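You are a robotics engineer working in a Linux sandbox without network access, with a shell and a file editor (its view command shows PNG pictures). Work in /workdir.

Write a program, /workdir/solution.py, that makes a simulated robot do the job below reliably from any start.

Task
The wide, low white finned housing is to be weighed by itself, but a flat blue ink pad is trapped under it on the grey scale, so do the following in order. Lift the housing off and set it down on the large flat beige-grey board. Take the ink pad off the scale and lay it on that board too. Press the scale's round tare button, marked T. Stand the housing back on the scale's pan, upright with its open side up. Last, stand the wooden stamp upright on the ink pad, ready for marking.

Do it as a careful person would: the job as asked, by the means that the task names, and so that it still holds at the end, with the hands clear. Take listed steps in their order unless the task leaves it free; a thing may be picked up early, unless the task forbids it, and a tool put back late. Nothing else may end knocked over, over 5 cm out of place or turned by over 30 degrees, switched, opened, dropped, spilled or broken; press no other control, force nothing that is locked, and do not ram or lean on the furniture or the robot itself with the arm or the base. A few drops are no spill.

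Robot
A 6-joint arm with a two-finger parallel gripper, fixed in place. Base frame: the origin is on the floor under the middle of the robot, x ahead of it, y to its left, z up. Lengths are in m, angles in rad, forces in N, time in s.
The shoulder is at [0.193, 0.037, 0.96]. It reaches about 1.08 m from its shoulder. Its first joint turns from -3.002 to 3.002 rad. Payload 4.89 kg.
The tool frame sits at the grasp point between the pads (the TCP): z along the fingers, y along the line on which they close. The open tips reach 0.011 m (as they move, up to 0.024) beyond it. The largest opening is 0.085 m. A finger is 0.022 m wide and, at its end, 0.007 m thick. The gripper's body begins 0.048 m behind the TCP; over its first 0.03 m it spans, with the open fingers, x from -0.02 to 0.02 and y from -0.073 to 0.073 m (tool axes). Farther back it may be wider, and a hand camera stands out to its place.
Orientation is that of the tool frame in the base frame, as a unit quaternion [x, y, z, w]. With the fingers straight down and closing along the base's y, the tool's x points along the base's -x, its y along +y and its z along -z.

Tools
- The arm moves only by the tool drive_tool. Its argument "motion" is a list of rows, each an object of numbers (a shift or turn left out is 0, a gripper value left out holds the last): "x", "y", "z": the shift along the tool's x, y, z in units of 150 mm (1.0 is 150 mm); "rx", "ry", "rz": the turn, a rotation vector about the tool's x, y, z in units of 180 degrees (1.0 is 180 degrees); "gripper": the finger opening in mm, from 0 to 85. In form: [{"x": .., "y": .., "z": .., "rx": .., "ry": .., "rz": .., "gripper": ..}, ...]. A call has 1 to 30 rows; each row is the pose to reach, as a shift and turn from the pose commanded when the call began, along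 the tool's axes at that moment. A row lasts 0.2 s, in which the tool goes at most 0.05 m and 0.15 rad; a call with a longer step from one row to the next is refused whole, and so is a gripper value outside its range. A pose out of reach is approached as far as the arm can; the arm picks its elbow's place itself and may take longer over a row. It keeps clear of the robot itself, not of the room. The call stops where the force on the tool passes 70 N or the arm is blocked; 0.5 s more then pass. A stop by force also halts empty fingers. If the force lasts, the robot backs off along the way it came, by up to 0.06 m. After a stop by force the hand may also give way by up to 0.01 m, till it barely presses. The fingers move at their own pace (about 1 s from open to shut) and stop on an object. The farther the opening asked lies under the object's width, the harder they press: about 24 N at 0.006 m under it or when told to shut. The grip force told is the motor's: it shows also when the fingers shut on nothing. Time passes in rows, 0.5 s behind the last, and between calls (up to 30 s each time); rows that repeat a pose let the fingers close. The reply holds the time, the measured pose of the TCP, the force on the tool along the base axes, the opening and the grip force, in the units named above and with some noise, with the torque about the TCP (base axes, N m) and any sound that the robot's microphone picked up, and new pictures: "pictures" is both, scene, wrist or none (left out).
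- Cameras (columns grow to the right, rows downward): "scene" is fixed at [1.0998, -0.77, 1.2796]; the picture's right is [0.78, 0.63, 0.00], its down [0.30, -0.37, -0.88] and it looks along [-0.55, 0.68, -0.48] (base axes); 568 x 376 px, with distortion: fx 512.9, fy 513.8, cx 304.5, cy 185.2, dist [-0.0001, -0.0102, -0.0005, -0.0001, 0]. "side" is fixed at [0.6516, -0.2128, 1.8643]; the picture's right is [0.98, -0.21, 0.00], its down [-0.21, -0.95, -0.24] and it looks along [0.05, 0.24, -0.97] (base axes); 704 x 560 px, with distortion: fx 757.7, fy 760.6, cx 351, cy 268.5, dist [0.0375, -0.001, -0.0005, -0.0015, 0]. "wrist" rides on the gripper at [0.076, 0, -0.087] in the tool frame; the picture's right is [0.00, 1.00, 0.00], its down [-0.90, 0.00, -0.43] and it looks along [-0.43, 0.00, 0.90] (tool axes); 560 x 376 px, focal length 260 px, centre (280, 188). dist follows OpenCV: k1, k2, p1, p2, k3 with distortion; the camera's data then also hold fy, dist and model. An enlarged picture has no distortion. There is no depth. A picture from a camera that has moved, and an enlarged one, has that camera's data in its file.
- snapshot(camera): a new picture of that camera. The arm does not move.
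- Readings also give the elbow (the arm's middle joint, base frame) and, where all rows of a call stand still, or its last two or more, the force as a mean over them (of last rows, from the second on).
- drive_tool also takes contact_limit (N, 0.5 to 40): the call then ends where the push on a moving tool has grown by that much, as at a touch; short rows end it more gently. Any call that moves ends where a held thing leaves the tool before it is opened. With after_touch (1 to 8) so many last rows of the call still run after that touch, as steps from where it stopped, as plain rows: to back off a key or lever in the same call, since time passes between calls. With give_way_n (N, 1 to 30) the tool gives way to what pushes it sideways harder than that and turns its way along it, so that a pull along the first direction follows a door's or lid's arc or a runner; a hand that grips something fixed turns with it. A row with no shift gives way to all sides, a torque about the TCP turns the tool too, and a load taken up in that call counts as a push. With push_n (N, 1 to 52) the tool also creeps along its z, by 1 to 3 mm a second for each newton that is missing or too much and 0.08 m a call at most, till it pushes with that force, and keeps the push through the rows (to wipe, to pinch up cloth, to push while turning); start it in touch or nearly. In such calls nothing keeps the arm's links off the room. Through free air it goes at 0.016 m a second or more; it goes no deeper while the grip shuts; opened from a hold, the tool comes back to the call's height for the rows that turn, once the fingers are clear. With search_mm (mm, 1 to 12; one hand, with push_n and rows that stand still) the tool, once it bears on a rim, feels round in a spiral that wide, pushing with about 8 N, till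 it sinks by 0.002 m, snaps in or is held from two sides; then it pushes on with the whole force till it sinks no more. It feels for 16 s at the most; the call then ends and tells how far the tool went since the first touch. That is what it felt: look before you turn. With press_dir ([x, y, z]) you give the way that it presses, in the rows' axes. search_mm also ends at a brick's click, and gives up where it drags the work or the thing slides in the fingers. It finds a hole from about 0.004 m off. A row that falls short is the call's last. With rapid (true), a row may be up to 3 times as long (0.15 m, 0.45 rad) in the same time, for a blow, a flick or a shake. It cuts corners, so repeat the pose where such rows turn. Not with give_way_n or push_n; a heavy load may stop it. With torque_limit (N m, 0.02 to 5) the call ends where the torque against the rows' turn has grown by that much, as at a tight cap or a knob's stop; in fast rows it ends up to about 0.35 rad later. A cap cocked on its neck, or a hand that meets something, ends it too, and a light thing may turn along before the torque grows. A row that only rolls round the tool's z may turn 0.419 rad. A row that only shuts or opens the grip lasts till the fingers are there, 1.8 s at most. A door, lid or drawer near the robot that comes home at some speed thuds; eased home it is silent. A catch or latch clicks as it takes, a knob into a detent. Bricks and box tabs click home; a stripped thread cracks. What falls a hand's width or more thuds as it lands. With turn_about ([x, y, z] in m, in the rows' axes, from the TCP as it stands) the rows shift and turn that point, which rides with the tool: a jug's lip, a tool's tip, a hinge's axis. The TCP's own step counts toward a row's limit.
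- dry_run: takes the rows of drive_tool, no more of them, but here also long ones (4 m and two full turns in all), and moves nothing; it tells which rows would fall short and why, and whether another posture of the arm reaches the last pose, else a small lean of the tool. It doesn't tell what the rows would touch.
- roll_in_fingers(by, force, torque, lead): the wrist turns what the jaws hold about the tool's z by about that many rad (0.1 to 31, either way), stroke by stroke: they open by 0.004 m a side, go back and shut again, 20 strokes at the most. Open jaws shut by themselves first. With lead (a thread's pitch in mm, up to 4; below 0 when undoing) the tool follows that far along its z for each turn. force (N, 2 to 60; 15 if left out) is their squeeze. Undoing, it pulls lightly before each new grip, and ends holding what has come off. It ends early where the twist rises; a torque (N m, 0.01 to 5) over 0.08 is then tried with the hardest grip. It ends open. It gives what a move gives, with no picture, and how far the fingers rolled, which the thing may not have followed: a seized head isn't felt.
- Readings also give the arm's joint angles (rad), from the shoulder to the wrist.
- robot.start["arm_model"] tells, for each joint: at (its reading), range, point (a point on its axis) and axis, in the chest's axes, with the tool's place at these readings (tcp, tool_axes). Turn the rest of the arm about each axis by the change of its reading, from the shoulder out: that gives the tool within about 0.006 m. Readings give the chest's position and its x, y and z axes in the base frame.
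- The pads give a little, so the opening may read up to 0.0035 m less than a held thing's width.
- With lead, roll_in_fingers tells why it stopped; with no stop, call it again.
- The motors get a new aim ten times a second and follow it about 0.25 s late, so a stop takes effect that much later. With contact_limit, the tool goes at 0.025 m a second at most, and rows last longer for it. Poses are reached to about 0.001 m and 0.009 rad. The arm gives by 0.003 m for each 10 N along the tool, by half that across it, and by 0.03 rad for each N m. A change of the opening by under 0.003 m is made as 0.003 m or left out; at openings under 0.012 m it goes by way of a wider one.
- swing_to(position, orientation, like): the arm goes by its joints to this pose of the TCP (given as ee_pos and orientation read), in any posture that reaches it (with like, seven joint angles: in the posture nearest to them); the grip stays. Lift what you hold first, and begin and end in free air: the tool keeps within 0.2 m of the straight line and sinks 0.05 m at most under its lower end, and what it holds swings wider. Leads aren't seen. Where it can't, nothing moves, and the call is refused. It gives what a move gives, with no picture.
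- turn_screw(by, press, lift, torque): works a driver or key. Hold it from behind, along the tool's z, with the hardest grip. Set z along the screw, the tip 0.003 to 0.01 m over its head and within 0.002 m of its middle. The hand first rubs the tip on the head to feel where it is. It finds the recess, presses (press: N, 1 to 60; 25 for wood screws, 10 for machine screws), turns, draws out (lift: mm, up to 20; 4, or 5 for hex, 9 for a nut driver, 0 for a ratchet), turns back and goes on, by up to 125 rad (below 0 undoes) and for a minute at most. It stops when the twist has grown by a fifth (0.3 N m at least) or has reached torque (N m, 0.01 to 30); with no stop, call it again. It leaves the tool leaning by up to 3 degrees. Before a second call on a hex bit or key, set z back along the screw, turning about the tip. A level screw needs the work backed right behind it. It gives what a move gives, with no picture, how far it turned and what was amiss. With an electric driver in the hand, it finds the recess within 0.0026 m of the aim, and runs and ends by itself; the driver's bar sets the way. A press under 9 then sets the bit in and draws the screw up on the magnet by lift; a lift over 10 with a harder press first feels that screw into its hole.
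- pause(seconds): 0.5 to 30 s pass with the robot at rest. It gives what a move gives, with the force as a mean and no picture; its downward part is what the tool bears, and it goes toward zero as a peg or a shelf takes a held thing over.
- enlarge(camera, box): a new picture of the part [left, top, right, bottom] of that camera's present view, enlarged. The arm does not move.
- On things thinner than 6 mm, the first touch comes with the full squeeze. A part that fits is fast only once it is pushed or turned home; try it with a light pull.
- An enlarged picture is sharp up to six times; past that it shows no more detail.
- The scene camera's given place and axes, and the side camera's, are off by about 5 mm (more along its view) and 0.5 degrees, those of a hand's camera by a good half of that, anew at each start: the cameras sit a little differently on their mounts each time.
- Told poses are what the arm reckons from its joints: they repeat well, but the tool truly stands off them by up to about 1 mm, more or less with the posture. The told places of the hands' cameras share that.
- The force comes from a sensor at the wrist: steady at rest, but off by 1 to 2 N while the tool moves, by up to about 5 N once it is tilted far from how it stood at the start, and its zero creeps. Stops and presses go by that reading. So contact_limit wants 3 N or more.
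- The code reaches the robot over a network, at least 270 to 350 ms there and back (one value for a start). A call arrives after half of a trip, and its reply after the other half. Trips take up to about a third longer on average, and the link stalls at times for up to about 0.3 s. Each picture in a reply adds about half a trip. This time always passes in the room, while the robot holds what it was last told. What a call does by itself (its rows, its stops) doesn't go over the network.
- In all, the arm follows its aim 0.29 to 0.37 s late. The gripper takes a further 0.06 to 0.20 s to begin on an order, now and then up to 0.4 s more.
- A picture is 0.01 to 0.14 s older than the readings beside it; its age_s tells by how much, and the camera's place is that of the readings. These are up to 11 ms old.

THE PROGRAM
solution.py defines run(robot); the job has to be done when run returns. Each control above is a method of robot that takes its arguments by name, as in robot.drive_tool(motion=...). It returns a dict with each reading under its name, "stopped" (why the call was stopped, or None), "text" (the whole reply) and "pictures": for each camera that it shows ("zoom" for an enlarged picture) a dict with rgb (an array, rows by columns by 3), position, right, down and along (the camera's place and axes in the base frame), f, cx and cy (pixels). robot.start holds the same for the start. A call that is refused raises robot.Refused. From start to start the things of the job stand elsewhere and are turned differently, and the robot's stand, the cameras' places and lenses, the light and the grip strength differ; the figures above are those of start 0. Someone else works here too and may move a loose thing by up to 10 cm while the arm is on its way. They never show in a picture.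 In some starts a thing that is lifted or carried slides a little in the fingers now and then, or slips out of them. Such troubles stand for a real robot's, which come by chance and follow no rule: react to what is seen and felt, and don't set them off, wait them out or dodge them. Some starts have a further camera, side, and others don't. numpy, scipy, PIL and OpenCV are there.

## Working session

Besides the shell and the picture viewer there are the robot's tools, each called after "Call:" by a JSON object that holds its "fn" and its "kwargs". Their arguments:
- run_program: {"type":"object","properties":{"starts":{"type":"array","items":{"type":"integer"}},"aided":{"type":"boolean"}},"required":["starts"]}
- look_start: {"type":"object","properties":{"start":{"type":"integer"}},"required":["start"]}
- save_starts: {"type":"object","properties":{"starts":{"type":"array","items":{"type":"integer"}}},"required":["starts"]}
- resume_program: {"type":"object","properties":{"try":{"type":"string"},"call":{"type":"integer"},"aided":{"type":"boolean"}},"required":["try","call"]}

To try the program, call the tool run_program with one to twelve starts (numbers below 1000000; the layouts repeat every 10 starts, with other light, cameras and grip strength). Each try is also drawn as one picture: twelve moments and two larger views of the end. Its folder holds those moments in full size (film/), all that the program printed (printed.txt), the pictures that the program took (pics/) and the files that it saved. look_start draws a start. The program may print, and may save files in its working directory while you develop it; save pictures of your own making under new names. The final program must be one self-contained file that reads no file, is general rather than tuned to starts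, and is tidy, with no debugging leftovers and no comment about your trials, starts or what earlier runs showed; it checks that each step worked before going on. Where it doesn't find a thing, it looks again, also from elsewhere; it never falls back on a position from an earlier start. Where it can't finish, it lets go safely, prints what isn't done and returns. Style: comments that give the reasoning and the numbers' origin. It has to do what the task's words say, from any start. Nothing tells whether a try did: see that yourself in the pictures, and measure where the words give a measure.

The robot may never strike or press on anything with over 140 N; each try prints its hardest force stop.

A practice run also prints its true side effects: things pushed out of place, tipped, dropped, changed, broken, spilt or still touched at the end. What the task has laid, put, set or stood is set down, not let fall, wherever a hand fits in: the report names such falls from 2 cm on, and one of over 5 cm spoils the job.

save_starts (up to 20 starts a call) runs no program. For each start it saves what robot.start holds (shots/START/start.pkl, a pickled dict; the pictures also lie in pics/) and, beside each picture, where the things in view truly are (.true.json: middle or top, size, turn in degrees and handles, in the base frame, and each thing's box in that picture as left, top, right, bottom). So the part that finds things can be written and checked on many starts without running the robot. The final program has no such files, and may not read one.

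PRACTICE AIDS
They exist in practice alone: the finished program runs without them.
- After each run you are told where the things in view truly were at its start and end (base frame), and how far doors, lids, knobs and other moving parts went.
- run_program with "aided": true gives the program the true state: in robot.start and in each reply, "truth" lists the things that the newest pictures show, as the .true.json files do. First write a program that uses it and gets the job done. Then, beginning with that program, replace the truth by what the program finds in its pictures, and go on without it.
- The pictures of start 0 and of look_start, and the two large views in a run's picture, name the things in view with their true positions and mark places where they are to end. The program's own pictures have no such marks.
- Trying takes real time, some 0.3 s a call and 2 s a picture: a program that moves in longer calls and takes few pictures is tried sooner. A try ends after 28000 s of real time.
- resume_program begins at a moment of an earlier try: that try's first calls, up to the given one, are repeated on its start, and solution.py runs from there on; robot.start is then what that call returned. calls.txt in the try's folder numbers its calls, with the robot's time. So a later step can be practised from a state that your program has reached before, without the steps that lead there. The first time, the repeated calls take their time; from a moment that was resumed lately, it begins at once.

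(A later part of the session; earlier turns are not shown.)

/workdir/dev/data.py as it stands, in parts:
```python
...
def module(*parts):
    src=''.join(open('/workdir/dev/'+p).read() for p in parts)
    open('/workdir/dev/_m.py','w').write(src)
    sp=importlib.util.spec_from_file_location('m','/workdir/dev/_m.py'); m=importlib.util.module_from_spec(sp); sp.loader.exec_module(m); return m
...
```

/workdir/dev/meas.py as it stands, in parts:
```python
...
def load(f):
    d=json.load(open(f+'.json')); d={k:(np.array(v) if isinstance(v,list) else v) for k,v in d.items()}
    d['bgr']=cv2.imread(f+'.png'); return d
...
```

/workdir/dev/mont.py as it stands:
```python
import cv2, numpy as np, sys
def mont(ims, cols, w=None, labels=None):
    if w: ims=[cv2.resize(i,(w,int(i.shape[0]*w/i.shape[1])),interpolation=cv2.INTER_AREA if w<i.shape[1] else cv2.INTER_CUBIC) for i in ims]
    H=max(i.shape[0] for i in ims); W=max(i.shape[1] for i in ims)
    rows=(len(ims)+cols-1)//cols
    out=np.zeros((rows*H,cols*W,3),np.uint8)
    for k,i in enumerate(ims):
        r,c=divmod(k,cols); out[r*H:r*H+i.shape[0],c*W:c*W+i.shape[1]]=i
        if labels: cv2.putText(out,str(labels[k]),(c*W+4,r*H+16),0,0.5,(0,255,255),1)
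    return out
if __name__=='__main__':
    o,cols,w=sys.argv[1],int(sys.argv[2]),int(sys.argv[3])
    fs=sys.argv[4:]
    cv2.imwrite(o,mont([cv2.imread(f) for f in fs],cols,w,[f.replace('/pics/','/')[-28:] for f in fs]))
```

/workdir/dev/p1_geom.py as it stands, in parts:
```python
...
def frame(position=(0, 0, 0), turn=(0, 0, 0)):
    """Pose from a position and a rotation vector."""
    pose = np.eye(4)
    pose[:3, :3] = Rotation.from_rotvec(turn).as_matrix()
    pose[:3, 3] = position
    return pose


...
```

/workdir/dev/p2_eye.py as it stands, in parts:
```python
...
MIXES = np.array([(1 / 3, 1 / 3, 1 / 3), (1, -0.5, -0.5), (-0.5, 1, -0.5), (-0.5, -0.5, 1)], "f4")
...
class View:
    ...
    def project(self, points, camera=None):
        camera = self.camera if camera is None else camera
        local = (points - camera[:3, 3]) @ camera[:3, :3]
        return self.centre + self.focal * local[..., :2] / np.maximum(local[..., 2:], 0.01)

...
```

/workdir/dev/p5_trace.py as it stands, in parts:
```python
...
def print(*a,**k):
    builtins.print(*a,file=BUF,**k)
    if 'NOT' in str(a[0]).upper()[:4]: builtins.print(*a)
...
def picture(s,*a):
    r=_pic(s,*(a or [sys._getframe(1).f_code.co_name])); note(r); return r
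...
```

```bash
cd /workdir && cat dev/p2_eye.py
```

```text
# ---------------------------------------------------------------------------- vision

# Mixes of red, green and blue. Only their steps across edges are used, never their levels,
# so neither the exposure nor a colour cast matters much.
LIGHT, WARM, GREEN, BLUE = range(4)
MIXES = np.array([(1 / 3, 1 / 3, 1 / 3), (1, -0.5, -0.5), (-0.5, 1, -0.5), (-0.5, -0.5, 1)], "f4")
# The least slope (grey levels a pixel) that counts as an edge; about twice the grain's.
LEAST_SLOPE = np.array([2.0, 1.0, 1.0, 2.0])


def round_edge(radius, centre, mix, sign, count):
    """Rows of point, normal, mix. The mix falls along the normal: outwards if sign is 1."""
    outward = circle(1, 0, count)
    return np.c_[centre + radius * outward, sign * outward, np.full(count, mix)]


def square_edge(length, width, centre, mix, spacing, corner):
    """As round_edge, for a rectangle's sides without its corners; the mix falls outwards."""
    rows = []
    for normal, depth, span in (((1, 0), length, width), ((0, 1), width, length)):
        for sign in (1, -1):
            x, y = sign * np.array(normal)
            for at in np.linspace(corner - span / 2, span / 2 - corner, round(span / spacing)):
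                point = np.add(centre, (x * depth / 2 - y * at, y * depth / 2 + x * at, 0))
                rows.append((*point, x, y, 0, mix))
    return np.array(rows)


# What is seen of each flat-topped thing: the white ring; the blue felt; the beige board on the
# blue-green table; the scale's grey plate with its green display and its black button.
EDGES = {
    "housing": np.r_[round_edge(RING_RADII[1], (0, 0, 0.034), LIGHT, 1, 72),
                     round_edge(RING_RADII[0], (0, 0, 0.034), LIGHT, -1, 48)],
    "pad": square_edge(0.092, 0.062, (0, 0, 0.012), BLUE, 0.004, 0.004),
    "board": square_edge(0.418, 0.300, (0, 0, 0.006), WARM, 0.012, 0.02),
    "scale": np.r_[square_edge(0.220, 0.170, (0, 0, 0.018), WARM, 0.010, 0.022),
                   square_edge(0.024, 0.061, (-0.086, 0, 0.018), GREEN, 0.005, 0.004),
                   round_edge(0.009, BUTTON, LIGHT, -1, 16)],
}
# For the first search: the turns that look different, and the grid's pitch.
SEARCH = {"housing": ([0.0], 0.004), "pad": (turns(40)[20:], 0.003),
          "board": (turns(100)[50:], 0.008), "scale": (turns(72), 0.005)}
# Height and radius along the stamp's turned handle.
HANDLE = ((0.019, 0.009), (0.030, 0.006), (0.044, 0.007), (0.057, 0.0135), (0.066, 0.0135),
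          (0.074, 0.008))
HANDLE_RINGS = [circle(radius, height) for height, radius in HANDLE]
# The stamp's convex parts as (corners, is wood), from its foot up: rubber, block, handle.
STAMP_PARTS = [(box_corners(0.056, 0.024, 0, 0.003), 0), (box_corners(0.060, 0.028, 0.003, 0.019), 1),
               *((np.r_[low, high], 1) for low, high in zip(HANDLE_RINGS, HANDLE_RINGS[1:]))]
STAMP_LABEL = np.array([(x, -0.014, z) for x in (-0.029, 0.029) for z in (0.003, 0.019)])
# Turns in which the stamp can rest: upright, on either long side, on an end and its knob.
STAMP_RESTS = ((0, 0, 0), (np.pi / 2, 0, 0), (-np.pi / 2, 0, 0), (0, 1.94, 0), (0, -1.94, 0))


def nudged(name, pose, change):
    """The pose, shifted by change[:3] and turned about the thing's middle by change[3:]."""
    middle = transform(pose, (0, 0, SIZE[name][2] / 2))
    return frame(middle + change[:3], change[3:]) @ frame(-middle) @ pose


def fill_hull(canvas, pixels, value):
    # Corners go to OpenCV in sixteenths of a pixel.
    hull = cv2.convexHull(np.round(np.clip(pixels, -4000, 4000) * 16).astype(np.int32))
    cv2.fillConvexPoly(canvas, hull, value, shift=4)


def sample(image, pixels):
    """Values of an image at a two-dimensional array of (column, row) places."""
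    return cv2.remap(image, pixels.astype("f4"), None, cv2.INTER_LINEAR,
                     borderMode=cv2.BORDER_REPLICATE)


class View:
    """One picture of the wrist camera."""

    def __init__(self, reply, mount_error):
        picture = reply["pictures"]["wrist"]
        self.told = np.eye(4)
        self.told[:3] = np.array([picture[key] for key in ("right", "down", "along", "position")]).T
        self.camera = self.told @ mount_error
        self.focal = picture["f"]
        self.centre = np.array([picture["cx"], picture["cy"]]) - 0.5
        self.rgb = cv2.GaussianBlur(picture["rgb"].astype("f4"), (0, 0), 0.8)
        self.mixes = self.rgb @ MIXES.T
        self.tool = frame(reply["ee_pos"], Rotation.from_quat(reply["orientation"]).as_rotvec())
        self.opening = reply["opening"]

    def project(self, points, camera=None):
        camera = self.camera if camera is None else camera
        local = (points - camera[:3, 3]) @ camera[:3, :3]
        return self.centre + self.focal * local[..., :2] / np.maximum(local[..., 2:], 0.01)

    def point_at(self, pixel, height):
        """Where the line of sight through a pixel comes down to a height."""
        ray = self.camera[:3, :3] @ np.r_[(pixel - self.centre) / self.focal, 1]
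        return self.camera[:3, 3] + ray * (height - self.camera[2, 3]) / min(ray[2], -0.05)

    def unhidden(self, others):
        """1 where neither the fingers nor the other things (name: pose) block the view."""
        hidden = np.zeros(self.rgb.shape[:2], np.uint8)
        side, tip = self.opening / 2, tip_reach(self.opening)
        # Cross-sections of a finger from its tip back: half width, inner y, outer y, z.
        sections = ((0.011, side, side + 0.008, tip), (0.011, side, side + 0.014, tip - 0.038),
                    (0.018, 0.5 * side, side + 0.028, tip - 0.052), (0.020, 0.0, 0.075, -0.065))
        for sign in (-1, 1):
            rings = [np.array([(x, sign * y, z) for x in (-half, half) for y in (inner, outer)])
                     for half, inner, outer, z in sections]
            for front, back in zip(rings, rings[1:]):
                fill_hull(hidden, self.project(transform(self.tool, np.r_[front, back])), 1)
        for name, pose in others.items():
            fill_hull(hidden, self.project(transform(pose, hull_points(name))), 1)
        hidden[[0, -1]] = hidden[:, [0, -1]] = 1
        return (1 - cv2.dilate(hidden, np.ones((7, 7), np.uint8))).astype("f4")

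    def edges_near(self, name, pose, unhidden, reach):
        """Seek each point of a thing's edges within reach pixels of where the pose puts it.

        Gives the places found, the edges' normals, which points are in sight, and which are sharp.
        """
        edges = EDGES[name]
        at = self.project(transform(pose, edges[:, :3]))
        along = self.project(transform(pose, edges[:, :3] + np.cross((0, 0, 1e-4), edges[:, 3:6]))) - at
        along /= np.maximum(np.linalg.norm(along, axis=1, keepdims=True), 1e-12)
        normals = np.c_[-along[:, 1], along[:, 0]]
        offsets = np.arange(-reach - 1, reach + 1.01, 0.5)
        line = at[:, None] + offsets[:, None] * normals[:, None]
        profile = sum(sample(self.mixes, line + step * along[:, None]) for step in (-1.5, 0, 1.5)) / 3
        mix, index = edges[:, 6].astype(int), np.arange(len(edges))
        profile = profile[index, :, mix]
        slope = profile[:, :-2] - profile[:, 2:]
        # Of two edges of like strength the nearer one wins.
        peak = 1 + (slope * np.exp(-0.5 * (offsets[1:-1] / reach) ** 2))[:, 1:-1].argmax(axis=1)
        before, top, after = (slope[index, peak + step] for step in (-1, 0, 1))
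        fine = np.clip(0.5 * (after - before) / np.maximum(2 * top - before - after, 1e-3), -1, 1)
        found = at + (offsets[1 + peak] + 0.5 * fine)[:, None] * normals
        in_sight = sample(unhidden, at[None])[0] > 0.5
        sharp = in_sight & (top > LEAST_SLOPE[mix]) & (sample(unhidden, found[None])[0] > 0.5)
        return found, normals, in_sight, sharp

    def likely_places(self, name, foot_height, unhidden):
        """(score, pose) of the places on a level plane where the picture has the thing's edges."""
        edges, (yaws, pitch) = EDGES[name], SEARCH[name]
        height = foot_height + SIZE[name][2]
        rows, columns = unhidden.shape
        span = np.array([self.point_at(np.array(pixel), height)[:2] for pixel in
                         ((0, 0), (columns, 0), (0, rows), (columns, rows))])
        # Nothing to be handled can be farther off than the arm reaches.
        low, high = np.clip([span.min(axis=0), span.max(axis=0)], (0.25, -0.75), (1.25, 0.75))
        if (high - low).min() < 0.05:
            return []
        x, y = np.meshgrid(np.arange(low[0], high[0], pitch), np.arange(low[1], high[1], pitch))
        pixels = self.project(np.dstack([x, y, np.full(x.shape, height)]))
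        plan, valid = sample(self.mixes, pixels), sample(unhidden, pixels)
        border = int(np.abs(edges[:, :2]).max() * 1.5 / pitch) + 1
        falls = {}
        for mix in np.unique(edges[:, 6]).astype(int):
            smooth = cv2.GaussianBlur(plan[..., mix], (0, 0), 1.0)
            fall = -np.array(np.gradient(smooth))[::-1]
            # Strong edges count no more than clear ones, so that shape decides, not contrast.
            fall *= valid / (np.hypot(*fall) + 1.5 * LEAST_SLOPE[mix])
            falls[mix] = np.pad(fall, ((0, 0), (border, border), (border, border)))
        best, best_yaw = np.full(x.shape, -np.inf), np.zeros(x.shape)
        for yaw in yaws:
            turn, score = upright((0, 0, 0), yaw)[:2, :2], np.zeros(x.shape, "f4")
            for edge in edges:
                column, row = border + np.round(turn @ edge[:2] / pitch).astype(int)
                part = falls[int(edge[6])][:, row:row + x.shape[0], column:column + x.shape[1]]
                normal = (turn @ edge[3:5]).astype("f4")
                score += normal[0] * part[0] + normal[1] * part[1]
            best_yaw[score > best] = yaw
            best = np.maximum(best, score)
        peaks = np.argwhere(best == cv2.dilate(best, np.ones((9, 9), np.uint8)))
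        peaks = sorted(map(tuple, peaks), key=lambda peak: -best[peak])[:2]
        return [(best[peak], upright((x[peak], y[peak], foot_height), best_yaw[peak]))
                for peak in peaks]

    def wood(self):
        """1 on the stamp's orange wood, 0 elsewhere.

        Red exceeds blue by 55 to 75 % of the red on the wood, by 35 % at most on the board.
        """
        red, green, blue = np.moveaxis(self.rgb, 2, 0)
        return np.clip(((red - blue) / (red + 8) - 0.36) / 0.14, 0, 1) * (red > 1.12 * green)

    def draw_stamp(self, pose, corner, shape, scale):
        """The wood that the stamp would show at pose, in a window scaled by scale."""
        canvas = np.zeros((2 * shape[0], 2 * shape[1]), np.uint8)
        eye = transform(np.linalg.inv(pose), self.camera[:3, 3])

        def paint(corners, value):
            pixels = self.project(transform(pose, corners))
            fill_hull(canvas, (pixels - corner + 0.5) * 2 * scale - 0.5, 255 * value)

        # The parts are stacked along the stamp's z: paint the farthest in z first.
        for corners, value in sorted(STAMP_PARTS, key=lambda part: -np.abs(
                eye[2] - np.clip(eye[2], part[0][0, 2], part[0][-1, 2]))):
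            paint(corners, value)
            if corners is STAMP_PARTS[1][0] and eye[1] < STAMP_LABEL[0, 1]:
                paint(STAMP_LABEL, 0)
        return cv2.resize(canvas, shape[::-1], interpolation=cv2.INTER_AREA).astype("f4") / 255


def fit_edges(name, pose, views, masks, spread, reaches, mount_spread=None):
    """Move pose until the thing's edges lie on those in the views.

    spread tells how far it is expected to shift and turn. With mount_spread the camera's
    error on its mount is fitted as well. Gives the pose, that error, the share of the points
    in sight that lie on an edge, and the share in sight.
    """
    points = EDGES[name][:, :3]
    scale = np.r_[spread, mount_spread] if mount_spread is not None else np.array(spread)

    def misses(values, found):
        placed = transform(nudged(name, pose, values[:6] * spread), points)
        mount = frame(*(values * scale)[6:].reshape(2, 3)) if len(values) > 6 else None
        return [((view.project(placed, None if mount is None else view.told @ mount) - places)
                 * normals).sum(axis=1) for view, (places, normals, _, _) in zip(views, found)]

    def residuals(values, found, softness):
        miss = np.concatenate([m[f[3]] for m, f in zip(misses(values, found), found)])
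        # Far misses are other edges, and count only by their logarithm.
        return np.r_[np.sign(miss) * softness * np.sqrt(np.log1p((miss / softness) ** 2)), values]

    values = np.zeros(len(scale))
    mount = np.eye(4)
    for reach in reaches:
        found = [view.edges_near(name, nudged(name, pose, values[:6] * spread), mask, reach)
                 for view, mask in zip(views, masks)]
        values = least_squares(residuals, values, args=(found, reach / 4), max_nfev=12).x
        if mount_spread is not None:
            mount = frame(*(values * scale)[6:].reshape(2, 3))
            for view in views:
                view.camera = view.told @ mount
    hits = sum((f[3] & (np.abs(m) < 1.2)).sum() for m, f in zip(misses(values, found), found))
    in_sight = sum(f[2].sum() for f in found)
    return (nudged(name, pose, values[:6] * spread), mount, hits / max(in_sight, 1),
            in_sight / len(points) / len(views))


def fit_stamp(view, unhidden, poses, spread):
    """Fit the stamp's outline to the wood in the picture, from the best of the given poses.

    Gives the pose, how well the two overlap (0 to 1), and the share of the stamp in sight.
    """
    pixels = np.concatenate([view.project(transform(pose, hull_points("stamp"))) for pose in poses])
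    size = np.array(unhidden.shape[::-1])
    margin = 0.2 * np.ptp(pixels, axis=0).max()
    corner = np.clip(pixels.min(axis=0) - margin, 0, size - 8).astype(int)
    end = np.clip(pixels.max(axis=0) + margin, corner + 8, size).astype(int)
    scale = min(2.0, 110 / (end - corner).max())
    window = np.s_[corner[1]:end[1], corner[0]:end[0]]
    wood, weight = (cv2.resize(image[window], None, fx=scale, fy=scale, interpolation=cv2.INTER_AREA)
                    for image in (view.wood().astype("f4"), unhidden))
    # Wood is believed wherever it shows; its absence only where nothing hides the stamp.
    weight = np.maximum(weight, wood > 0.5)

    def overlap(pose):
        drawn = view.draw_stamp(pose, corner, wood.shape, scale) * weight
        return np.minimum(drawn, wood).sum() / max(np.maximum(drawn, wood).sum(), 1)

    def residuals(values, pose, blur):
        drawn = view.draw_stamp(nudged("stamp", pose, values * spread), corner, wood.shape, scale)
        return np.r_[0.5 * cv2.GaussianBlur((drawn - wood) * weight, (0, 0), blur).ravel(), values]

    def slopes(values, pose, blur):
        # The drawing has whole pixels, so differences are taken over 0.5 mm and 1 degree.
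        steps = np.diag(np.repeat((0.0005, 0.017), 3) / spread)
        return np.array([(residuals(values + step, pose, blur) - residuals(values - step, pose, blur))
                         / (2 * step.sum()) for step in steps]).T

    fits = []
    for pose in sorted(poses, key=overlap, reverse=True)[:5]:
        values = np.zeros(6)
        for blur in (3.0, 1.0):
            values = least_squares(residuals, values, slopes, args=(pose, blur), max_nfev=10).x
        fits.append(((residuals(values, pose, 1.0) ** 2).sum(), nudged("stamp", pose, values * spread)))
    pose = min(fits, key=lambda fit: fit[0])[1]
    outline = view.project(transform(pose, np.r_[hull_points("stamp"), *HANDLE_RINGS[1:3]]))
    return pose, overlap(pose), (sample(unhidden, outline[None]) > 0.5).mean()
```

```bash
cd /workdir && cat dev/p3_arm.py dev/p2_aided.py dev/p5_trace.py dev/data.py dev/t_cal.py
```

```text
# ---------------------------------------------------------------------------- the arm

class Arm:
    """Moves the tool to poses given in the base frame, and keeps the last readings."""

    # Link lengths, from the joints' points in robot.start["arm_model"].
    TOOL_LENGTH, WRIST_LINK, SIDE_OFFSET = 0.242, 0.100, 0.134
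    MOST_STRETCH = 0.805    # upper arm and forearm make 0.817 m; the elbow stays a little bent
    MOST_ROLL = 2.95        # the last joint ends at 3.05 rad

    def __init__(self, robot):
        self.robot = robot
        self.reading = robot.start
        self.clicks = 0
        chest = np.array(robot.start["chest axes"]).T
        self.shoulder = robot.start["chest position"] + chest @ robot.start["arm_model"]["point"][0]

    @property
    def pose(self):
        turn = Rotation.from_quat(self.reading["orientation"]).as_rotvec()
        return frame(self.reading["ee_pos"], turn)

    @property
    def opening(self):
        return self.reading["opening"]

    def posture(self, tools):
        """For tool poses: first joint's angle, last joint's angle, and the forearm's end."""
        y, z = tools[..., :3, 1], tools[..., :3, 2]
        wrist = tools[..., :3, 3] - self.TOOL_LENGTH * z - self.shoulder
        radius = np.maximum(np.hypot(wrist[..., 0], wrist[..., 1]), self.SIDE_OFFSET)
        swing = np.arctan2(wrist[..., 1], wrist[..., 0]) - np.arcsin(self.SIDE_OFFSET / radius)
        side = np.stack([-np.sin(swing), np.cos(swing), 0 * swing], axis=-1)
        link = np.cross(z, side)
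        link /= np.linalg.norm(link, axis=-1, keepdims=True)
        roll = np.arctan2((y * link).sum(-1), (y * np.cross(link, z)).sum(-1))
        return swing, roll, self.shoulder + wrist - self.WRIST_LINK * link - self.SIDE_OFFSET * side

    def reaches(self, tools):
        _, roll, forearm = self.posture(tools)
        stretch = np.linalg.norm(forearm - self.shoulder, axis=-1)
        # Under 0.25 m the elbow is folded nearly to its end.
        return (stretch > 0.25) & (stretch < self.MOST_STRETCH) & (np.abs(roll) < self.MOST_ROLL)

    def coordinates(self, tool):
        """x, y, z, yaw, lean, roll for hand_pose, the yaw counted as the last joint turns.

        A straight line in these never winds that joint over its end.
        """
        swing, roll, _ = self.posture(tool)
        level = tool @ FINGERS_DOWN
        yaw = yaw_of(level)
        yaw += 2 * np.pi * np.round((swing - roll - yaw) / (2 * np.pi))
        tilt = Rotation.from_matrix((upright((0, 0, 0), -yaw) @ level)[:3, :3]).as_rotvec()
        return np.r_[tool[:3, 3], yaw, -tilt[1], tilt[0]]

    def drive(self, rows, **options):
        self.reading = self.robot.drive_tool(motion=rows, **options)
        self.clicks += "click" in str(self.reading.get("heard", ""))
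        return not self.reading["stopped"]

    def follow(self, path, speed, opening=None, **options):
        """Go through the poses of path at speed (m/s). False if the move was stopped."""
        path = np.array([self.pose, *path])
        # A row lasts 0.2 s; it turns by 0.12 rad at the most, of the 0.15 rad allowed.
        turn_step = min(0.12, speed * 1.2)
        steps = np.array([difference(a, b) for a, b in zip(path, path[1:])])
        rows_so_far = np.r_[0, np.cumsum((steps / (0.2 * speed, turn_step)).max(axis=1) + 1e-6)]
        count = int(np.ceil(rows_so_far[-1]))
        poses = []
        for at in np.interp(np.arange(1, count + 1) * rows_so_far[-1] / count,
                            rows_so_far, np.arange(len(path))):
            index = min(int(at), len(path) - 2)
            step = np.linalg.inv(path[index]) @ path[index + 1]
            turn = Rotation.from_matrix(step[:3, :3]).as_rotvec()
            poses.append(path[index] @ frame(step[:3, 3] * (at - index), turn * (at - index)))
        # A call takes 30 rows, and 20 keep its whole turn under half a circle.
        for first in range(0, count, 20):
            origin = np.linalg.inv(self.pose)
            rows = []
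            for pose in poses[first:first + 20]:
                step = origin @ pose
                values = np.r_[step[:3, 3] / 0.15,
                               Rotation.from_matrix(step[:3, :3]).as_rotvec() / np.pi]
                rows.append(dict(zip(("x", "y", "z", "rx", "ry", "rz"), values.tolist())))
                if opening is not None:
                    rows[-1]["gripper"] = 1000 * opening
            if not self.drive(rows, **options):
                return False
        return True

    def feel(self, tool, force):
        """Creep straight to a pose. True if a touch of that force ended the move before."""
        return not self.follow([tool], 0.02, contact_limit=force)

    def grip(self, opening):
        self.drive([{"gripper": 1000 * opening}] * 2)

    def steady_force(self):
        """Upward force on the tool, as a mean at rest."""
        self.reading = self.robot.pause(seconds=0.5)
        return self.reading["mean force"][2]

import pickle, sys
NAMES={'housing':'wide downlight housing','pad':'ink pad','stamp':'rubber stamp','board':'grey work board','scale':'kitchen scale pan'}
LOG=[]
def true_pose(reply,name):
    T={o['name']:o for o in reply.get('truth',[])}
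    o=T.get(NAMES[name])
    if o is None: return None
    if name=='scale':
        return upright(np.array(o['top'])-PAN,0.0)
    return upright(np.array(o['centre'])-(0,0,SIZE[name][2]/2),np.radians(o['yaw']))
class Eye:
    def __init__(s,robot): s.robot=robot
    def picture(s,tag=''):
        r=s.robot.snapshot(camera='wrist'); r['tag']=tag or sys._getframe(1).f_code.co_name; LOG.append(r); return r
    def find(s,name,view,job):
        view.setdefault('asked',[]).append(name)
        T={o['name']:o for o in view['truth']}
        if T.get(NAMES[name],{}).get('tilt',0)>30: raise Unfinished('tipped '+name)
        return true_pose(view,name)

import io, builtins
BUF=io.StringIO()
def print(*a,**k):
    builtins.print(*a,file=BUF,**k)
    if 'NOT' in str(a[0]).upper()[:4]: builtins.print(*a)
_drive=Arm.drive; _last={}
def note(r):
    for o in r.get('truth',[]):
        if 'size' in o and 'centre' in o:
            k=(o['centre'],o['yaw'],o['tilt'])
            if o['name'] in _last and (np.abs(np.subtract(k[0],_last[o['name']][0])).max()>0.0015 or abs(k[1]-_last[o['name']][1])>2 or abs(k[2]-_last[o['name']][2])>1): print('      TRUE',o['name'],k)
            _last[o['name']]=k
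def drive(self,rows,**o):
    ok=_drive(self,rows,**o); r=self.reading
    f=sys._getframe(1); names=[]
    while f and f.f_code.co_name!='run': names.append(f.f_code.co_name); f=f.f_back
    c=self.coordinates(self.pose)
    print('%6.1f'%r['time'],'<'.join(n for n in names[:4] if n not in('follow','transfer','wrapped'))[:28].ljust(28),np.round(c,3).tolist(),'Fz',r['ft_force'][2],'op',r['opening'],r.get('heard',''),(r['stopped'] or '')[:55])
    return ok
Arm.drive=drive
_pic=Eye.picture
def picture(s,*a):
    r=_pic(s,*(a or [sys._getframe(1).f_code.co_name])); note(r); return r
Eye.picture=picture
_run=run
def run(robot):
    note(robot.start)
    try: _run(robot)
    finally:
        pickle.dump(LOG,open('log.pkl','wb')); open('trace.txt','w').write(BUF.getvalue())
import pickle, glob, sys, os, cv2, numpy as np, importlib.util
sys.path.insert(0,'/workdir/dev')
from mont import mont
NAMES={'housing':'wide downlight housing','pad':'ink pad','stamp':'rubber stamp','board':'grey work board','scale':'kitchen scale pan'}
def module(*parts):
    src=''.join(open('/workdir/dev/'+p).read() for p in parts)
    open('/workdir/dev/_m.py','w').write(src)
    sp=importlib.util.spec_from_file_location('m','/workdir/dev/_m.py'); m=importlib.util.module_from_spec(sp); sp.loader.exec_module(m); return m
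def truths(m,r):
    out={}
    T={o['name']:o for o in r.get('truth',[])}
    for n,k in NAMES.items():
        o=T.get(k)
        if o is None: continue
        if n=='scale': out[n]=(m.upright(np.array(o['top'])-m.PAN,0.0),0)
        else: out[n]=(m.upright(np.array(o['centre'])-(0,0,m.SIZE[n][2]/2),np.radians(o['yaw'])),o['tilt'])
    return out
from data import *
import time
m=module('p1_geom.py','p2_eye.py')
np.set_printoptions(precision=1,suppress=True,linewidth=200)
ims=[]
for f in sorted(glob.glob('runs/00[45]_*/log.pkl')):
    L=pickle.load(open(f,'rb')); C=[r for r in L if r['tag']=='calib']
    T=truths(m,C[0])
    out=[]
    for name in ('scale','housing'):
        views=[m.View(r,np.eye(4)) for r in C]
        masks=[v.unhidden({'housing':T['housing'][0]} if name=='scale' else {}) for v in views]
        t=time.time()
        pose,mount,hit,vis=m.fit_edges(name,T[name][0],views,masks,(0.02,0.02,0.02,0.002,0.002,0.1),(10,6,3,2,2),(0.004,)*3+(0.006,)*3)
        print(f[5:17],name[:5],'err',1000*(pose[:3,3]-T[name][0][:3,3]),'mount',1000*mount[:3,3],np.degrees(m.Rotation.from_matrix(mount[:3,:3]).as_rotvec())*10,'hit %.2f vis %.2f t %.1f'%(hit,vis,time.time()-t))
        if name=='scale' and len(ims)<4:
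            v=views[len(ims)]; im=C[len(ims)]['pictures']['wrist']['rgb'][...,::-1].copy(); mk=masks[len(ims)]
            im[mk<0.5]=im[mk<0.5]*0.7+(0,0,50); im=cv2.resize(im,None,fx=1.5,fy=1.5,interpolation=cv2.INTER_CUBIC)
            fo,no,s,sh=v.edges_near(name,pose,mk,2)
            for p,a in zip(fo,sh): cv2.circle(im,tuple(np.round((p+.5)*1.5-.5).astype(int)),1,(0,255,0) if a else (255,0,0),-1)
            ims.append(im)
cv2.imwrite('dev/out/a.png',mont(ims,2))
```

```bash
cd /workdir && cat dev/p4_job.py
```

```text
# ---------------------------------------------------------------------------- the job

# For each thing: the fingers' opening on the way in, and what the opening reads when it is held.
APPROACH_OPENING = {"housing": 0.046, "pad": OPEN, "stamp": 0.056}
HELD_OPENING = {"housing": (0.012, 0.024), "pad": (0.064, 0.074), "stamp": (0.020, 0.031)}
CARRY_SPEED = {"housing": 0.08, "pad": 0.08, "stamp": 0.06}
FREE_SPEED = 0.2
STANDOFF = 0.06         # from here the camera sees the whole thing between the fingers
CARRY_GAP = 0.022       # a carried thing clears what is under it by this, so a slip is a short fall
MOST_LEAN = np.radians(57)      # farther, and the wrist joints come down to the table
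ATTEMPTS = 6


class Job:
    def __init__(self, robot):
        self.arm = Arm(robot)
        self.eye = Eye(robot)
        self.things = {}                # name: pose where it was last seen
        self.table = USUAL_TABLE_HEIGHT
        self.held = None                # name of the thing in the fingers
        self.in_hand = None             # its pose in the tool frame

    # ------------------------------------------------------------ free space

    def ground(self, points, radius=0.0, without=None):
        """Height of the highest known thing within radius of each point, seen from above."""
        height = np.full(points.shape[:-1], self.table)
        for name, pose in self.things.items():
            if name not in (without, self.held):
                near = distance_to(name, pose, points) < radius
                height = np.where(near, np.maximum(height, top_of(name, pose)), height)
        return height

    def headroom(self, tools, opening, margin, without=None):
        """For tool poses: the least height of hand and wrist over what is under them."""
        balls = hand_balls(opening)
        centres = tools[:, None, :3, 3] + np.einsum("nij,bj->nbi", tools[:, :3, :3], balls[:, :3])
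        centres = np.concatenate([centres, self.arm.posture(tools)[2][:, None]], axis=1)
        radii = np.r_[balls[:, 3], 0.065]
        return (centres[..., 2] - radii - self.ground(centres, radii + margin, without)).min(axis=1)

    def load_points(self, tools):
        """Where the held thing's outline, middle included, would be at these tool poses."""
        points = hull_points(self.held)
        points = np.r_[points, (points + np.roll(points, 1, axis=0)) / 2, points / 2]
        return np.array([transform(tool @ self.in_hand, points) for tool in tools])

    def route(self, goal, bulge=0.0):
        """Poses to goal, bowed sideways by bulge and raised just enough to clear all things."""
        start, end = self.arm.coordinates(self.arm.pose), self.arm.coordinates(goal)
        level = end[:2] - start[:2]
        length = np.linalg.norm(level) + abs(bulge) + 0.1 * np.linalg.norm(end[3:] - start[3:])
        share = np.linspace(0, 1, 2 + int(length / 0.008))[:, None]
        line = start + share * (end - start)
        sideways = np.array([-level[1], level[0]]) / max(np.linalg.norm(level), 1e-6)
        line[:, :2] += bulge * np.sin(np.pi * share) * sideways
        tools = np.array([hand_pose(row[:3], *row[3:]) for row in line])
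        if self.held:
            points = self.load_points(tools)
            room = (points[..., 2] - self.ground(points, 0.012)).min(axis=1)
            lift = CARRY_GAP - np.minimum(room, self.headroom(tools, self.arm.opening, 0.01))
        else:
            lift = 0.02 - self.headroom(tools, OPEN, 0.02)
        # Ramps of 1 in 1 lead up to each rise and down from it.
        needed = line[:, 2] + np.maximum(lift, 0)
        tools[:, 2, 3] = (needed - length * np.abs(share - share.T)).max(axis=1)
        return tools

    def travel(self, goal, opening):
        """Take the empty hand to goal, over everything on the way."""
        if not self.arm.follow([*self.route(goal), goal], FREE_SPEED, opening):
            raise Unfinished(f"the arm was stopped on its way: {self.arm.reading['stopped']}")

    def carry_route(self, goal):
        """The low way to goal: round tall things rather than over them, and clear of the stamp."""
        def cost(bulge):
            tools = self.route(goal, bulge)
            points = self.load_points(tools)
            value = abs(bulge) + 10 * points[..., 2].min(axis=1).max()
            value += 10 * (not self.arm.reaches(tools).all())
            # The table ends on the robot's side, so stay at least as far out as the two ends.
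            value += 10 * max(0, tools[[0, -1], 0, 3].min() - 0.03 - tools[:, 0, 3].min())
            if self.held != "stamp" and "stamp" in self.things:
                gap = distance_to("stamp", self.things["stamp"], points).min(axis=1)
                value += 4 * np.maximum(0.05 - gap, 0).mean()
            # A thing that came down on the tare button would press it.
            button = transform(self.things["scale"], BUTTON)
            return value + 0.2 * (np.linalg.norm(points[..., :2] - button[:2], axis=-1).min() < 0.02)
        far = np.linalg.norm(goal[:2, 3] - self.arm.pose[:2, 3]) > 0.05
        return self.route(goal, min(np.linspace(-0.18, 0.18, 13), key=cost) if far else 0.0)

    # ------------------------------------------------------------ looking

    def view_pose(self, target, distance, yaw):
        """A tool pose in reach that shows target in the picture's upper, unhidden half."""
        seen_at = np.array([0.076 - 0.17 * distance, 0, -0.087 + 0.98 * distance])
        choices = []
        for turn in turns(16):
            for lean in np.radians([0, 15, -15, 30, -30, 45, -45]):
                tool = hand_pose(target, yaw + turn, lean) @ frame(-seen_at)
                # The view is steepest with the hand upright or leaning back.
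                choices.append((0.3 * abs(turn) + (lean if lean > 0 else -0.6 * lean), tool))
        tools = np.array([tool for _, tool in sorted(choices, key=lambda choice: choice[0])])
        good = self.arm.reaches(tools) & (self.headroom(tools, OPEN, 0.02) > 0.03)
        return tools[good][0] if good.any() else None

    def look_at(self, target, distance, yaw=None):
        """Go where the camera sees target and take a picture; None if no such pose is in reach."""
        if yaw is None:
            yaw = self.arm.coordinates(self.arm.pose)[3]
        tool = self.view_pose(target, distance, yaw)
        if tool is None:
            return None
        self.travel(tool, OPEN)
        return self.eye.picture()

    def spot(self, name, view):
        """Find a thing in a picture, and note where it is."""
        pose = self.eye.find(name, view, self)
        if pose is not None:
            self.things[name] = pose
        return pose is not None

    def survey(self, names):
        """Look the table over from high up, part by part, until the named things are found."""
        missing = list(names)
        for x, y, distance, yaw in ((0.70, 0.0, 0.58, 0), (0.92, -0.15, 0.50, 0),
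                                    (0.65, -0.25, 0.45, 1.5), (0.65, 0.22, 0.50, -1.5),
                                    (0.92, 0.18, 0.45, 0), (0.90, -0.35, 0.40, -1.0),
                                    (0.55, 0.0, 0.45, 0), (0.78, -0.08, 0.40, 2.5)):
            view = self.look_at(np.array([x, y, self.table]), distance, yaw)
            if view:
                missing = [name for name in missing if not self.spot(name, view)]
            if not missing:
                return
        raise Unfinished("could not find the " + " and the ".join(missing))

    def locate(self, name):
        """Measure a thing from near: where it was, from other sides, then anywhere on the table."""
        distance = {"board": 0.45, "scale": 0.30, "housing": 0.28}.get(name, 0.25)
        for searched in (False, True):
            if name in self.things:
                yaw = self.arm.coordinates(self.arm.pose)[3]
                for turn, farther in ((0, 1.0), (1.6, 1.3), (-1.6, 1.3)):
                    middle = transform(self.things[name], (0, 0, SIZE[name][2] / 2))
                    view = self.look_at(middle, distance * farther, yaw + turn)
                    if view and self.spot(name, view):
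                        return
            if not searched:
                self.survey([name])
        raise Unfinished(f"could not get a clear view of the {name}")

    # ------------------------------------------------------------ choosing the grip and the place

    def grips(self, name):
        """Possible tool poses in the thing's own frame."""
        if name == "housing":
            # Far too wide for the jaws, so they pinch its wall. With the TCP at the ring the
            # tips end 0.004 m over the bowl's floor.
            wall = (sum(RING_RADII) / 2 + 0.0005, 0, SIZE[name][2])
            return [upright((0, 0, 0), angle) @ hand_pose(wall, side * np.pi / 2)
                    for angle in turns(16) for side in (-1, 1)]
        if name == "pad":
            # Only its width fits the jaws; the tips end 0.002 m over what it lies on.
            return [hand_pose((0, 0, tip_reach(SIZE[name][1]) + 0.002), yaw) for yaw in (0, np.pi)]
        # The knob is round, so any side will do. Leaning gives more reach, and lets a lying
        # stamp be turned upright; that takes the very tips, for the table is close under them.
        return [hand_pose((0, 0, KNOB_HEIGHT - 0.007 * (depth > 0.01)), yaw, lean) @ frame((0, 0, depth - tip_reach(0.027)))
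                for yaw in turns(24) for lean in np.radians([0, 15, -15, 30, -30, 45, -45, 55, -55])
                for depth in (0.016, 0.006)]

    def usable(self, tools, name):
        """Which tool poses are in reach, with their way in, and leave the hand clear of all else."""
        good = -tools[:, 2, 2] > np.cos(MOST_LEAN)
        for back in (0, STANDOFF):
            good &= self.arm.reaches(backed_off(tools, back))
        return good & (self.headroom(tools, APPROACH_OPENING[name], 0.004, without=name) > 0)

    def plan(self, name, goals):
        """The grip and the goal that need the least leaning and turning, or None."""
        grips = np.array(self.grips(name))
        takes = self.things[name] @ grips
        # Jaws that close on a slope would drive the thing into the table.
        good = self.usable(takes, name) & (np.abs(takes[:, 2, 1]) < 0.35)
        now = self.arm.coordinates(self.arm.pose)
        best, best_cost = None, np.inf
        for grip, take in zip(grips[good], takes[good]):
            first = self.arm.coordinates(take)
            cost = 2 * np.hypot(*first[4:]) + 0.1 * abs(first[3] - now[3]) + self.crowding(take, name)
            cost += 20 * (np.linalg.norm(grip[:3, 3] - (0, 0, KNOB_HEIGHT-0.007)) if name == "stamp" else 0)
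            if cost >= best_cost:
                continue
            puts = np.array([goal for goal, _ in goals]) @ grip
            for index in np.flatnonzero(self.usable(puts, name)):
                total = cost + goals[index][1]
                if total < best_cost:
                    total += (0.2 * abs(self.arm.coordinates(puts[index])[3] - first[3])
                              + self.crowding(puts[index], name))
                if total < best_cost:
                    best, best_cost = (grip, goals[index][0]), total
        return best

    def crowding(self, tool, name):
        """A cost for having the hand within 0.03 m of something else that it could hit."""
        return float(self.headroom(tool[None], APPROACH_OPENING[name], 0.03, without=name)[0] < 0)

    def board_goals(self, name):
        """Places on the board, with costs: the pad towards scale and stamp, the housing opposite."""
        board = self.things["board"]
        length, width, height = SIZE["board"]
        ends = transform(board, [(side * 0.085, 0, height) for side in (-1, 1)])
        ways = [sum(np.linalg.norm(end - self.things[other][:3, 3]) for other in ("scale", "stamp"))
                for end in ends]
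        pad_end = int(np.argmin(ways))
        wish = ends[pad_end if name == "pad" else 1 - pad_end]
        radius = np.linalg.norm(hull_points(name)[:, :2], axis=1).max()
        goals = []
        for x in np.linspace(-0.085, 0.085, 5):
            for y in (-0.04, 0, 0.04):
                place = transform(board, (x, y, height))
                if self.ground(place, radius + 0.015, without=name) < place[2] + 0.002:
                    goals += [(upright(place, yaw_of(board) + yaw), 10 * np.linalg.norm(place - wish))
                              for yaw in turns(12)]
        return goals

    def goals(self, name, support):
        """Poses, each with a cost, in which the thing would stand on its support."""
        if support == "board":
            return self.board_goals(name)
        base = self.things[support]
        place = transform(base, PAN if support == "scale" else (0, 0, SIZE["pad"][2]))
        # The stamp fits the felt best lengthwise.
        return [(upright(place, yaw_of(base) + yaw), 2 * abs(np.sin(yaw)) * (name == "stamp"))
                for yaw in turns(24)]

    def stands_on(self, name, support):
        """Whether the last looks show the thing level, and well within its support."""
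        pose, base = self.things[name], self.things[support]
        top = PAN if support == "scale" else (0, 0, SIZE[support][2])
        offset = pose[:3, 3] - transform(base, top)
        if tilt_of(pose) > np.radians(6) or abs(offset[2]) > 0.005:
            return False
        if support == "board":
            return distance_to(support, base, transform(pose, hull_points(name))).max() < -0.015
        # The pan is 0.14 m wide; the felt leaves the stamp 0.016 m on each side.
        return np.hypot(*offset[:2]) < (0.015 if support == "scale" else 0.012)

    # ------------------------------------------------------------ handling

    def holding(self, name):
        least, most = HELD_OPENING[name]
        return least < self.arm.opening < most

    def let_go(self, name):
        """Open the fingers and draw them out along their length."""
        self.arm.grip(APPROACH_OPENING[name])
        self.held = None
        self.arm.follow([backed_off(self.arm.pose, STANDOFF)], 0.1)

    def pick(self, name, support):
        """Take hold of the thing. Gives the pose it is to have on its support, or None."""
        for _ in range(ATTEMPTS):
            plan = self.plan(name, self.goals(name, support))
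            if plan is None:
                raise Unfinished(f"no grip on the {name} is in reach and clear of other things")
            grip, goal = plan
            planned = self.things[name]
            self.travel(backed_off(planned @ grip, STANDOFF), APPROACH_OPENING[name])
            # Someone may have moved it meanwhile, so only a look from right here counts.
            if not self.spot(name, self.eye.picture()):
                self.locate(name)
                continue
            shift, turn = difference(planned, self.things[name])
            if shift < 0.008 and turn < 0.15:
                break
        else:
            return None
        take = self.things[name] @ grip
        self.arm.follow([backed_off(take, STANDOFF - 0.01)], 0.1)
        if self.arm.feel(take, 5) and difference(self.arm.pose, take)[0] > 0.004:
            self.let_go(name)
            return None
        self.arm.grip(0)
        if not self.holding(name):
            self.let_go(name)
            return None
        self.held, self.in_hand = name, np.linalg.inv(grip)
        return goal

    def put(self, name, support, goal):
        """Carry the held thing to goal and set it down by touch. False if it was lost."""
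        route = self.carry_route(goal @ np.linalg.inv(self.in_hand))
        for part in [route[:1]] + np.array_split(route[1:], 3):
            arrived = self.arm.follow(part, CARRY_SPEED[name])
            self.things[name] = self.arm.pose @ self.in_hand
            view = self.eye.picture()
            t = true_pose(view, name)
            if t is not None: print('      slide', name, np.round(1000*(t[:3,3]-self.things[name][:3,3]),1), 'F', self.arm.steady_force())
            if not arrived: break
        if not (arrived and self.holding(name)):
            self.let_go(name)
            return False
        below = frame((0, 0, -0.006)) @ goal @ np.linalg.inv(self.in_hand)
        self.arm.feel(below, 6)
        self.things[name] = goal
        self.let_go(name)
        return True

    def transfer(self, name, support):
        """Stand a thing on its support, and see that it does."""
        self.locate(support)
        self.locate(name)
        for _ in range(ATTEMPTS):
            goal = self.pick(name, support)
            set_down = goal is not None and self.put(name, support, goal)
            self.locate(name)
            self.locate(support)
            if set_down and self.stands_on(name, support):
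                return
        raise Unfinished(f"the {name} would not come to stand on the {support}")

    def tare(self):
        """Press the button with the shut fingertips until it clicks."""
        for force in (5, 12, 25, 40):
            self.locate("scale")
            button = transform(self.things["scale"], BUTTON)
            touch = hand_pose(button + (0, 0, tip_reach(0)), yaw_of(self.things["scale"]))
            self.travel(backed_off(touch, 0.04), 0)
            self.arm.grip(0)
            clicks = self.arm.clicks
            self.arm.feel(backed_off(touch, -0.004 - 0.0003 * force), force)
            self.arm.follow([backed_off(touch, STANDOFF)], 0.1)
            if self.arm.clicks > clicks:
                return
        raise Unfinished("the tare button did not click")

    def prepare(self):
        self.survey(["housing", "scale", "board", "stamp"])
        middle = self.things["housing"][:3, 3] + (-0.03, 0, 0.02)
        for yaw, lean, roll, distance in ((0, 0, 0, 0.3), (1.7, -0.3, 0, 0.26), (-1.7, 0.0, 0.2, 0.26), (-2.6, -0.4, -0.2, 0.36)):
            seen_at = np.array([0.076 - 0.24 * distance, 0, -0.087 + 0.97 * distance])
            tool = hand_pose(middle, yaw - 0.3, lean, roll) @ frame(-seen_at)
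            self.travel(tool, OPEN)
            self.eye.picture('calib')


def run(robot):
    job = Job(robot)
    try:
        job.prepare()
        job.transfer("housing", "board")
        job.transfer("pad", "board")
        job.tare()
        job.transfer("housing", "scale")
        job.transfer("stamp", "pad")
    except Unfinished as why:
        print("NOT DONE", why)
```

```bash
cd /workdir && cat > dev/t_mount.py <<'E'
from data import *
m=module('p1_geom.py')
np.set_printoptions(precision=4,suppress=True,linewidth=200)
for s in range(20):
    r=pickle.load(open(f'shots/{s}/start.pkl','rb')); p=r['pictures']['wrist']
    told=np.eye(4); told[:3]=np.array([p[k] for k in ('right','down','along','position')]).T
    tool=m.frame(r['ee_pos'],m.Rotation.from_quat(r['orientation']).as_rotvec())
    c=np.linalg.inv(tool)@told
    print(s,c[:3,3],c[:3,2],p['f'],p['cx'],p['cy'],p['rgb'].shape,sorted(r['pictures']), [k for k in p if k not in('rgb','right','down','along','position','f','cx','cy')])
E
python3 dev/t_mount.py
```

```text
0 [ 0.0756  0.0005 -0.0871] [-0.4308 -0.0012  0.9024] 259.9 280.0 188.0 (376, 560, 3) ['scene', 'side', 'wrist'] ['age_s']
1 [ 0.0761 -0.0004 -0.0868] [-0.43   -0.0009  0.9029] 259.9 280.0 188.0 (376, 560, 3) ['scene', 'side', 'wrist'] ['age_s']
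2 [ 0.0762 -0.0009 -0.0872] [-0.4296 -0.0008  0.903 ] 259.9 280.0 188.0 (376, 560, 3) ['scene', 'side', 'wrist'] ['age_s']
3 [ 0.0766 -0.0008 -0.0869] [-0.4297  0.0011  0.903 ] 259.9 280.0 188.0 (376, 560, 3) ['scene', 'side', 'wrist'] ['age_s']
4 [ 0.0767 -0.0003 -0.0868] [-0.4304  0.0004  0.9027] 259.9 280.0 188.0 (376, 560, 3) ['scene', 'side', 'wrist'] ['age_s']
5 [ 0.0764  0.0005 -0.0868] [-0.4283  0.0005  0.9037] 259.9 280.0 188.0 (376, 560, 3) ['scene', 'side', 'wrist'] ['age_s']
6 [ 0.0762  0.001  -0.0871] [-0.4317 -0.0003  0.9021] 259.9 280.0 188.0 (376, 560, 3) ['scene', 'side', 'wrist'] ['age_s']
7 [ 0.0757 -0.0003 -0.0867] [-0.4299  0.0009  0.9029] 259.9 280.0 188.0 (376, 560, 3) ['scene', 'side', 'wrist'] ['age_s']
8 [ 0.0757  0.0003 -0.0871] [-0.4295  0.0002  0.9031] 259.9 280.0 188.0 (376, 560, 3) ['scene', 'side', 'wrist'] ['age_s']
9 [ 0.0759 -0.0008 -0.087 ] [-0.4298 -0.0013  0.9029] 259.9 280.0 188.0 (376, 560, 3) ['scene', 'side', 'wrist'] ['age_s']
10 [ 0.0759 -0.0005 -0.0871] [-0.4302  0.0011  0.9028] 259.9 280.0 188.0 (376, 560, 3) ['scene', 'side', 'wrist'] ['age_s']
11 [ 0.0755 -0.0001 -0.0871] [-0.429  -0.0014  0.9033] 259.9 280.0 188.0 (376, 560, 3) ['scene', 'side', 'wrist'] ['age_s']
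12 [ 0.0762 -0.0002 -0.0868] [-0.432  -0.0005  0.9018] 259.9 280.0 188.0 (376, 560, 3) ['scene', 'side', 'wrist'] ['age_s']
13 [ 0.0757  0.0001 -0.0869] [-0.43   -0.0001  0.9029] 259.9 280.0 188.0 (376, 560, 3) ['scene', 'side', 'wrist'] ['age_s']
14 [ 0.0759 -0.0008 -0.0867] [-0.4306  0.0013  0.9026] 259.9 280.0 188.0 (376, 560, 3) ['scene', 'side', 'wrist'] ['age_s']
15 [ 0.0768  0.0002 -0.0871] [-0.4306 -0.001   0.9026] 259.9 280.0 188.0 (376, 560, 3) ['scene', 'side', 'wrist'] ['age_s']
16 [ 0.0761  0.0008 -0.0868] [-0.4289  0.      0.9033] 259.9 280.0 188.0 (376, 560, 3) ['scene', 'side', 'wrist'] ['age_s']
17 [ 0.0757  0.0005 -0.0871] [-0.4293  0.0002  0.9033] 259.9 280.0 188.0 (376, 560, 3) ['scene', 'side', 'wrist'] ['age_s']
18 [ 0.0762  0.0001 -0.0869] [-0.4305 -0.0001  0.9026] 259.9 280.0 188.0 (376, 560, 3) ['scene', 'side', 'wrist'] ['age_s']
19 [ 0.0764 -0.0004 -0.0869] [-0.4319 -0.0007  0.9019] 259.9 280.0 188.0 (376, 560, 3) ['scene', 'side', 'wrist'] ['age_s']
```

```bash
cd /workdir && python3 - <<'E'
s=open('dev/p2_eye.py').read()
old=s[s.index('class View:'):s.index('    def project(self, points')]
new='''def camera_pose(picture):
    pose = np.eye(4)
    pose[:3] = np.array([picture[key] for key in ("right", "down", "along", "position")]).T
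    return pose


class View:
    """One picture of the wrist camera."""

    def __init__(self, picture, mount, mount_error, opening):
        self.told = camera_pose(picture)
        self.camera = self.told @ mount_error
        self.tool = self.told @ np.linalg.inv(mount)
        self.opening = opening
        self.focal = picture["f"]
        self.centre = np.array([picture["cx"], picture["cy"]]) - 0.5
        self.rgb = cv2.GaussianBlur(picture["rgb"].astype("f4"), (0, 0), 0.8)
        self.mixes = self.rgb @ MIXES.T

'''
open('dev/p2_eye.py','w').write(s.replace(old,new))
E
cat >> dev/data.py <<'E'
import re
HELD={'housing':0.018,'pad':0.070,'stamp':0.026}; APP={'housing':0.046,'pad':0.085,'stamp':0.056}
def load(m,f):
    """entries of a log, with opening, and the told mount"""
    L=pickle.load(open(f,'rb')); s=int(re.search(r'start(\d+)',f).group(1))
    r=pickle.load(open(f'/workdir/shots/{s}/start.pkl','rb'))
    mount=np.linalg.inv(m.frame(r['ee_pos'],m.Rotation.from_quat(r['orientation']).as_rotvec()))@m.camera_pose(r['pictures']['wrist'])
    last=None
    for e in L:
        if e['tag']=='pick': last=e['asked'][0]; e['opening']=APP[last]
        elif e['tag']=='put': e['opening']=HELD[last]; e['held']=last
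        else: e['opening']=0.085
    return L,mount
def view(m,e,mount,err=np.eye(4)): return m.View(e['pictures']['wrist'],mount,err,e['opening'])
E
sed -i 's/L=pickle.load(open(f,.rb.)); C=/L,M=load(m,f); C=/; s/m.View(r,np.eye(4))/view(m,r,M)/' dev/t_cal.py && python3 dev/t_cal.py
```

```text
004_start0/l scale err [ 0.8  0.2 -0.6] mount [1.2 1.7 3.6] [-0.7 -0.3  0.4] hit 0.99 vis 0.71 t 0.1
004_start0/l housi err [0.8 0.2 0.8] mount [0.9 2.1 2.6] [-0.3  0.2  0.2] hit 1.00 vis 1.00 t 0.1
004_start4/l scale err [-0.2 -0.  -0.5] mount [-2.1  0.6  0.2] [-2.7  0.1  0.3] hit 0.99 vis 0.71 t 0.1
004_start4/l housi err [-0.1 -0.2  1. ] mount [-1.6  0.9 -2.7] [-3.3 -0.5 -0.1] hit 0.99 vis 1.00 t 0.2
005_start0/l scale err [ 0.7  0.3 -0.5] mount [1.2 1.7 3.6] [-0.6 -0.2  0.1] hit 1.00 vis 0.71 t 0.1
005_start0/l housi err [0.8 0.2 0.8] mount [0.8 2.2 2.8] [-0.2  0.5  0. ] hit 0.99 vis 1.00 t 0.1
005_start1/l scale err [ 0.3 -0.4 -0.7] mount [-0.6 -0.6  5.1] [-1.  -2.7  0.4] hit 0.95 vis 0.73 t 0.1
005_start1/l housi err [ 0.4 -0.4  0.2] mount [-1.4 -0.3  2.4] [-1.3 -1.4  0.1] hit 1.00 vis 1.00 t 0.1
005_start14/ scale err [ 0.5 -0.3 -1.6] mount [ 0.6 -0.1  6.4] [-0.3 -1.  -0.2] hit 0.99 vis 0.73 t 0.1
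005_start14/ housi err [ 0.8 -0.3 -0.4] mount [0.3 0.3 5. ] [ 0.1 -0.4 -1. ] hit 1.00 vis 1.00 t 0.2
005_start2/l scale err [-0.1 -0.7 -0.8] mount [ 1.2 -1.8 -0.8] [0.2 2.3 0.5] hit 0.99 vis 0.69 t 0.1
005_start2/l housi err [ 0. -1.  0.] mount [ 0.8 -2.2 -1.7] [-0.8  3.1  0.6] hit 0.99 vis 1.00 t 0.1
005_start3/l scale err [-0.1 -0.7 -0.5] mount [ 0.5 -2.1  5.9] [ 2.9 -1.3 -1.3] hit 1.00 vis 0.73 t 0.1
005_start3/l housi err [ 0.2 -0.7  0.4] mount [ 0.4 -2.   4.8] [ 3.  -1.  -1.1] hit 1.00 vis 1.00 t 0.1
005_start5/l scale err [-0.5  0.3 -0. ] mount [0.2 0.3 3.8] [-2.8  0.1 -0.1] hit 0.99 vis 0.72 t 0.1
005_start5/l housi err [-0.2  0.   0.8] mount [-0.1  0.2  2.9] [-3.2  0.9 -0.1] hit 0.99 vis 1.00 t 0.2
005_start6/l scale err [ 1.5  1.1 -0.6] mount [2.1 1.2 1. ] [-2.3 -0.2  0. ] hit 0.95 vis 0.69 t 0.1
005_start6/l housi err [1.3 1.  1.2] mount [ 2.8  1.4 -1.6] [-2.9 -1.4 -0.8] hit 1.00 vis 1.00 t 0.1
005_start7/l scale err [ 1.  -0.4 -1.5] mount [-1.1 -2.2  0.4] [-1.6 -0.5  0.2] hit 0.99 vis 0.70 t 0.1
005_start7/l housi err [ 1.1 -0.3 -0. ] mount [-1.  -1.6 -0.9] [-1.1 -0.5 -0.4] hit 1.00 vis 1.00 t 0.1
005_start8/l scale err [ 0.8  0.5 -0.6] mount [-0.8  0.1  1.3] [-1.5  0.   0.4] hit 0.99 vis 0.70 t 0.1
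005_start8/l housi err [1.  0.4 0.8] mount [-1.   1.  -1.1] [-0.8  0.4  0.5] hit 1.00 vis 1.00 t 0.1
005_start9/l scale err [ 0.2 -0.4 -1.4] mount [-0.3  1.7  3.2] [ 0.  -0.5  0.1] hit 0.99 vis 0.71 t 0.1
005_start9/l housi err [ 0.4 -0.5 -0.2] mount [-0.8  2.1  1.7] [0.2 0.3 0.3] hit 0.99 vis 1.00 t 0.1
```

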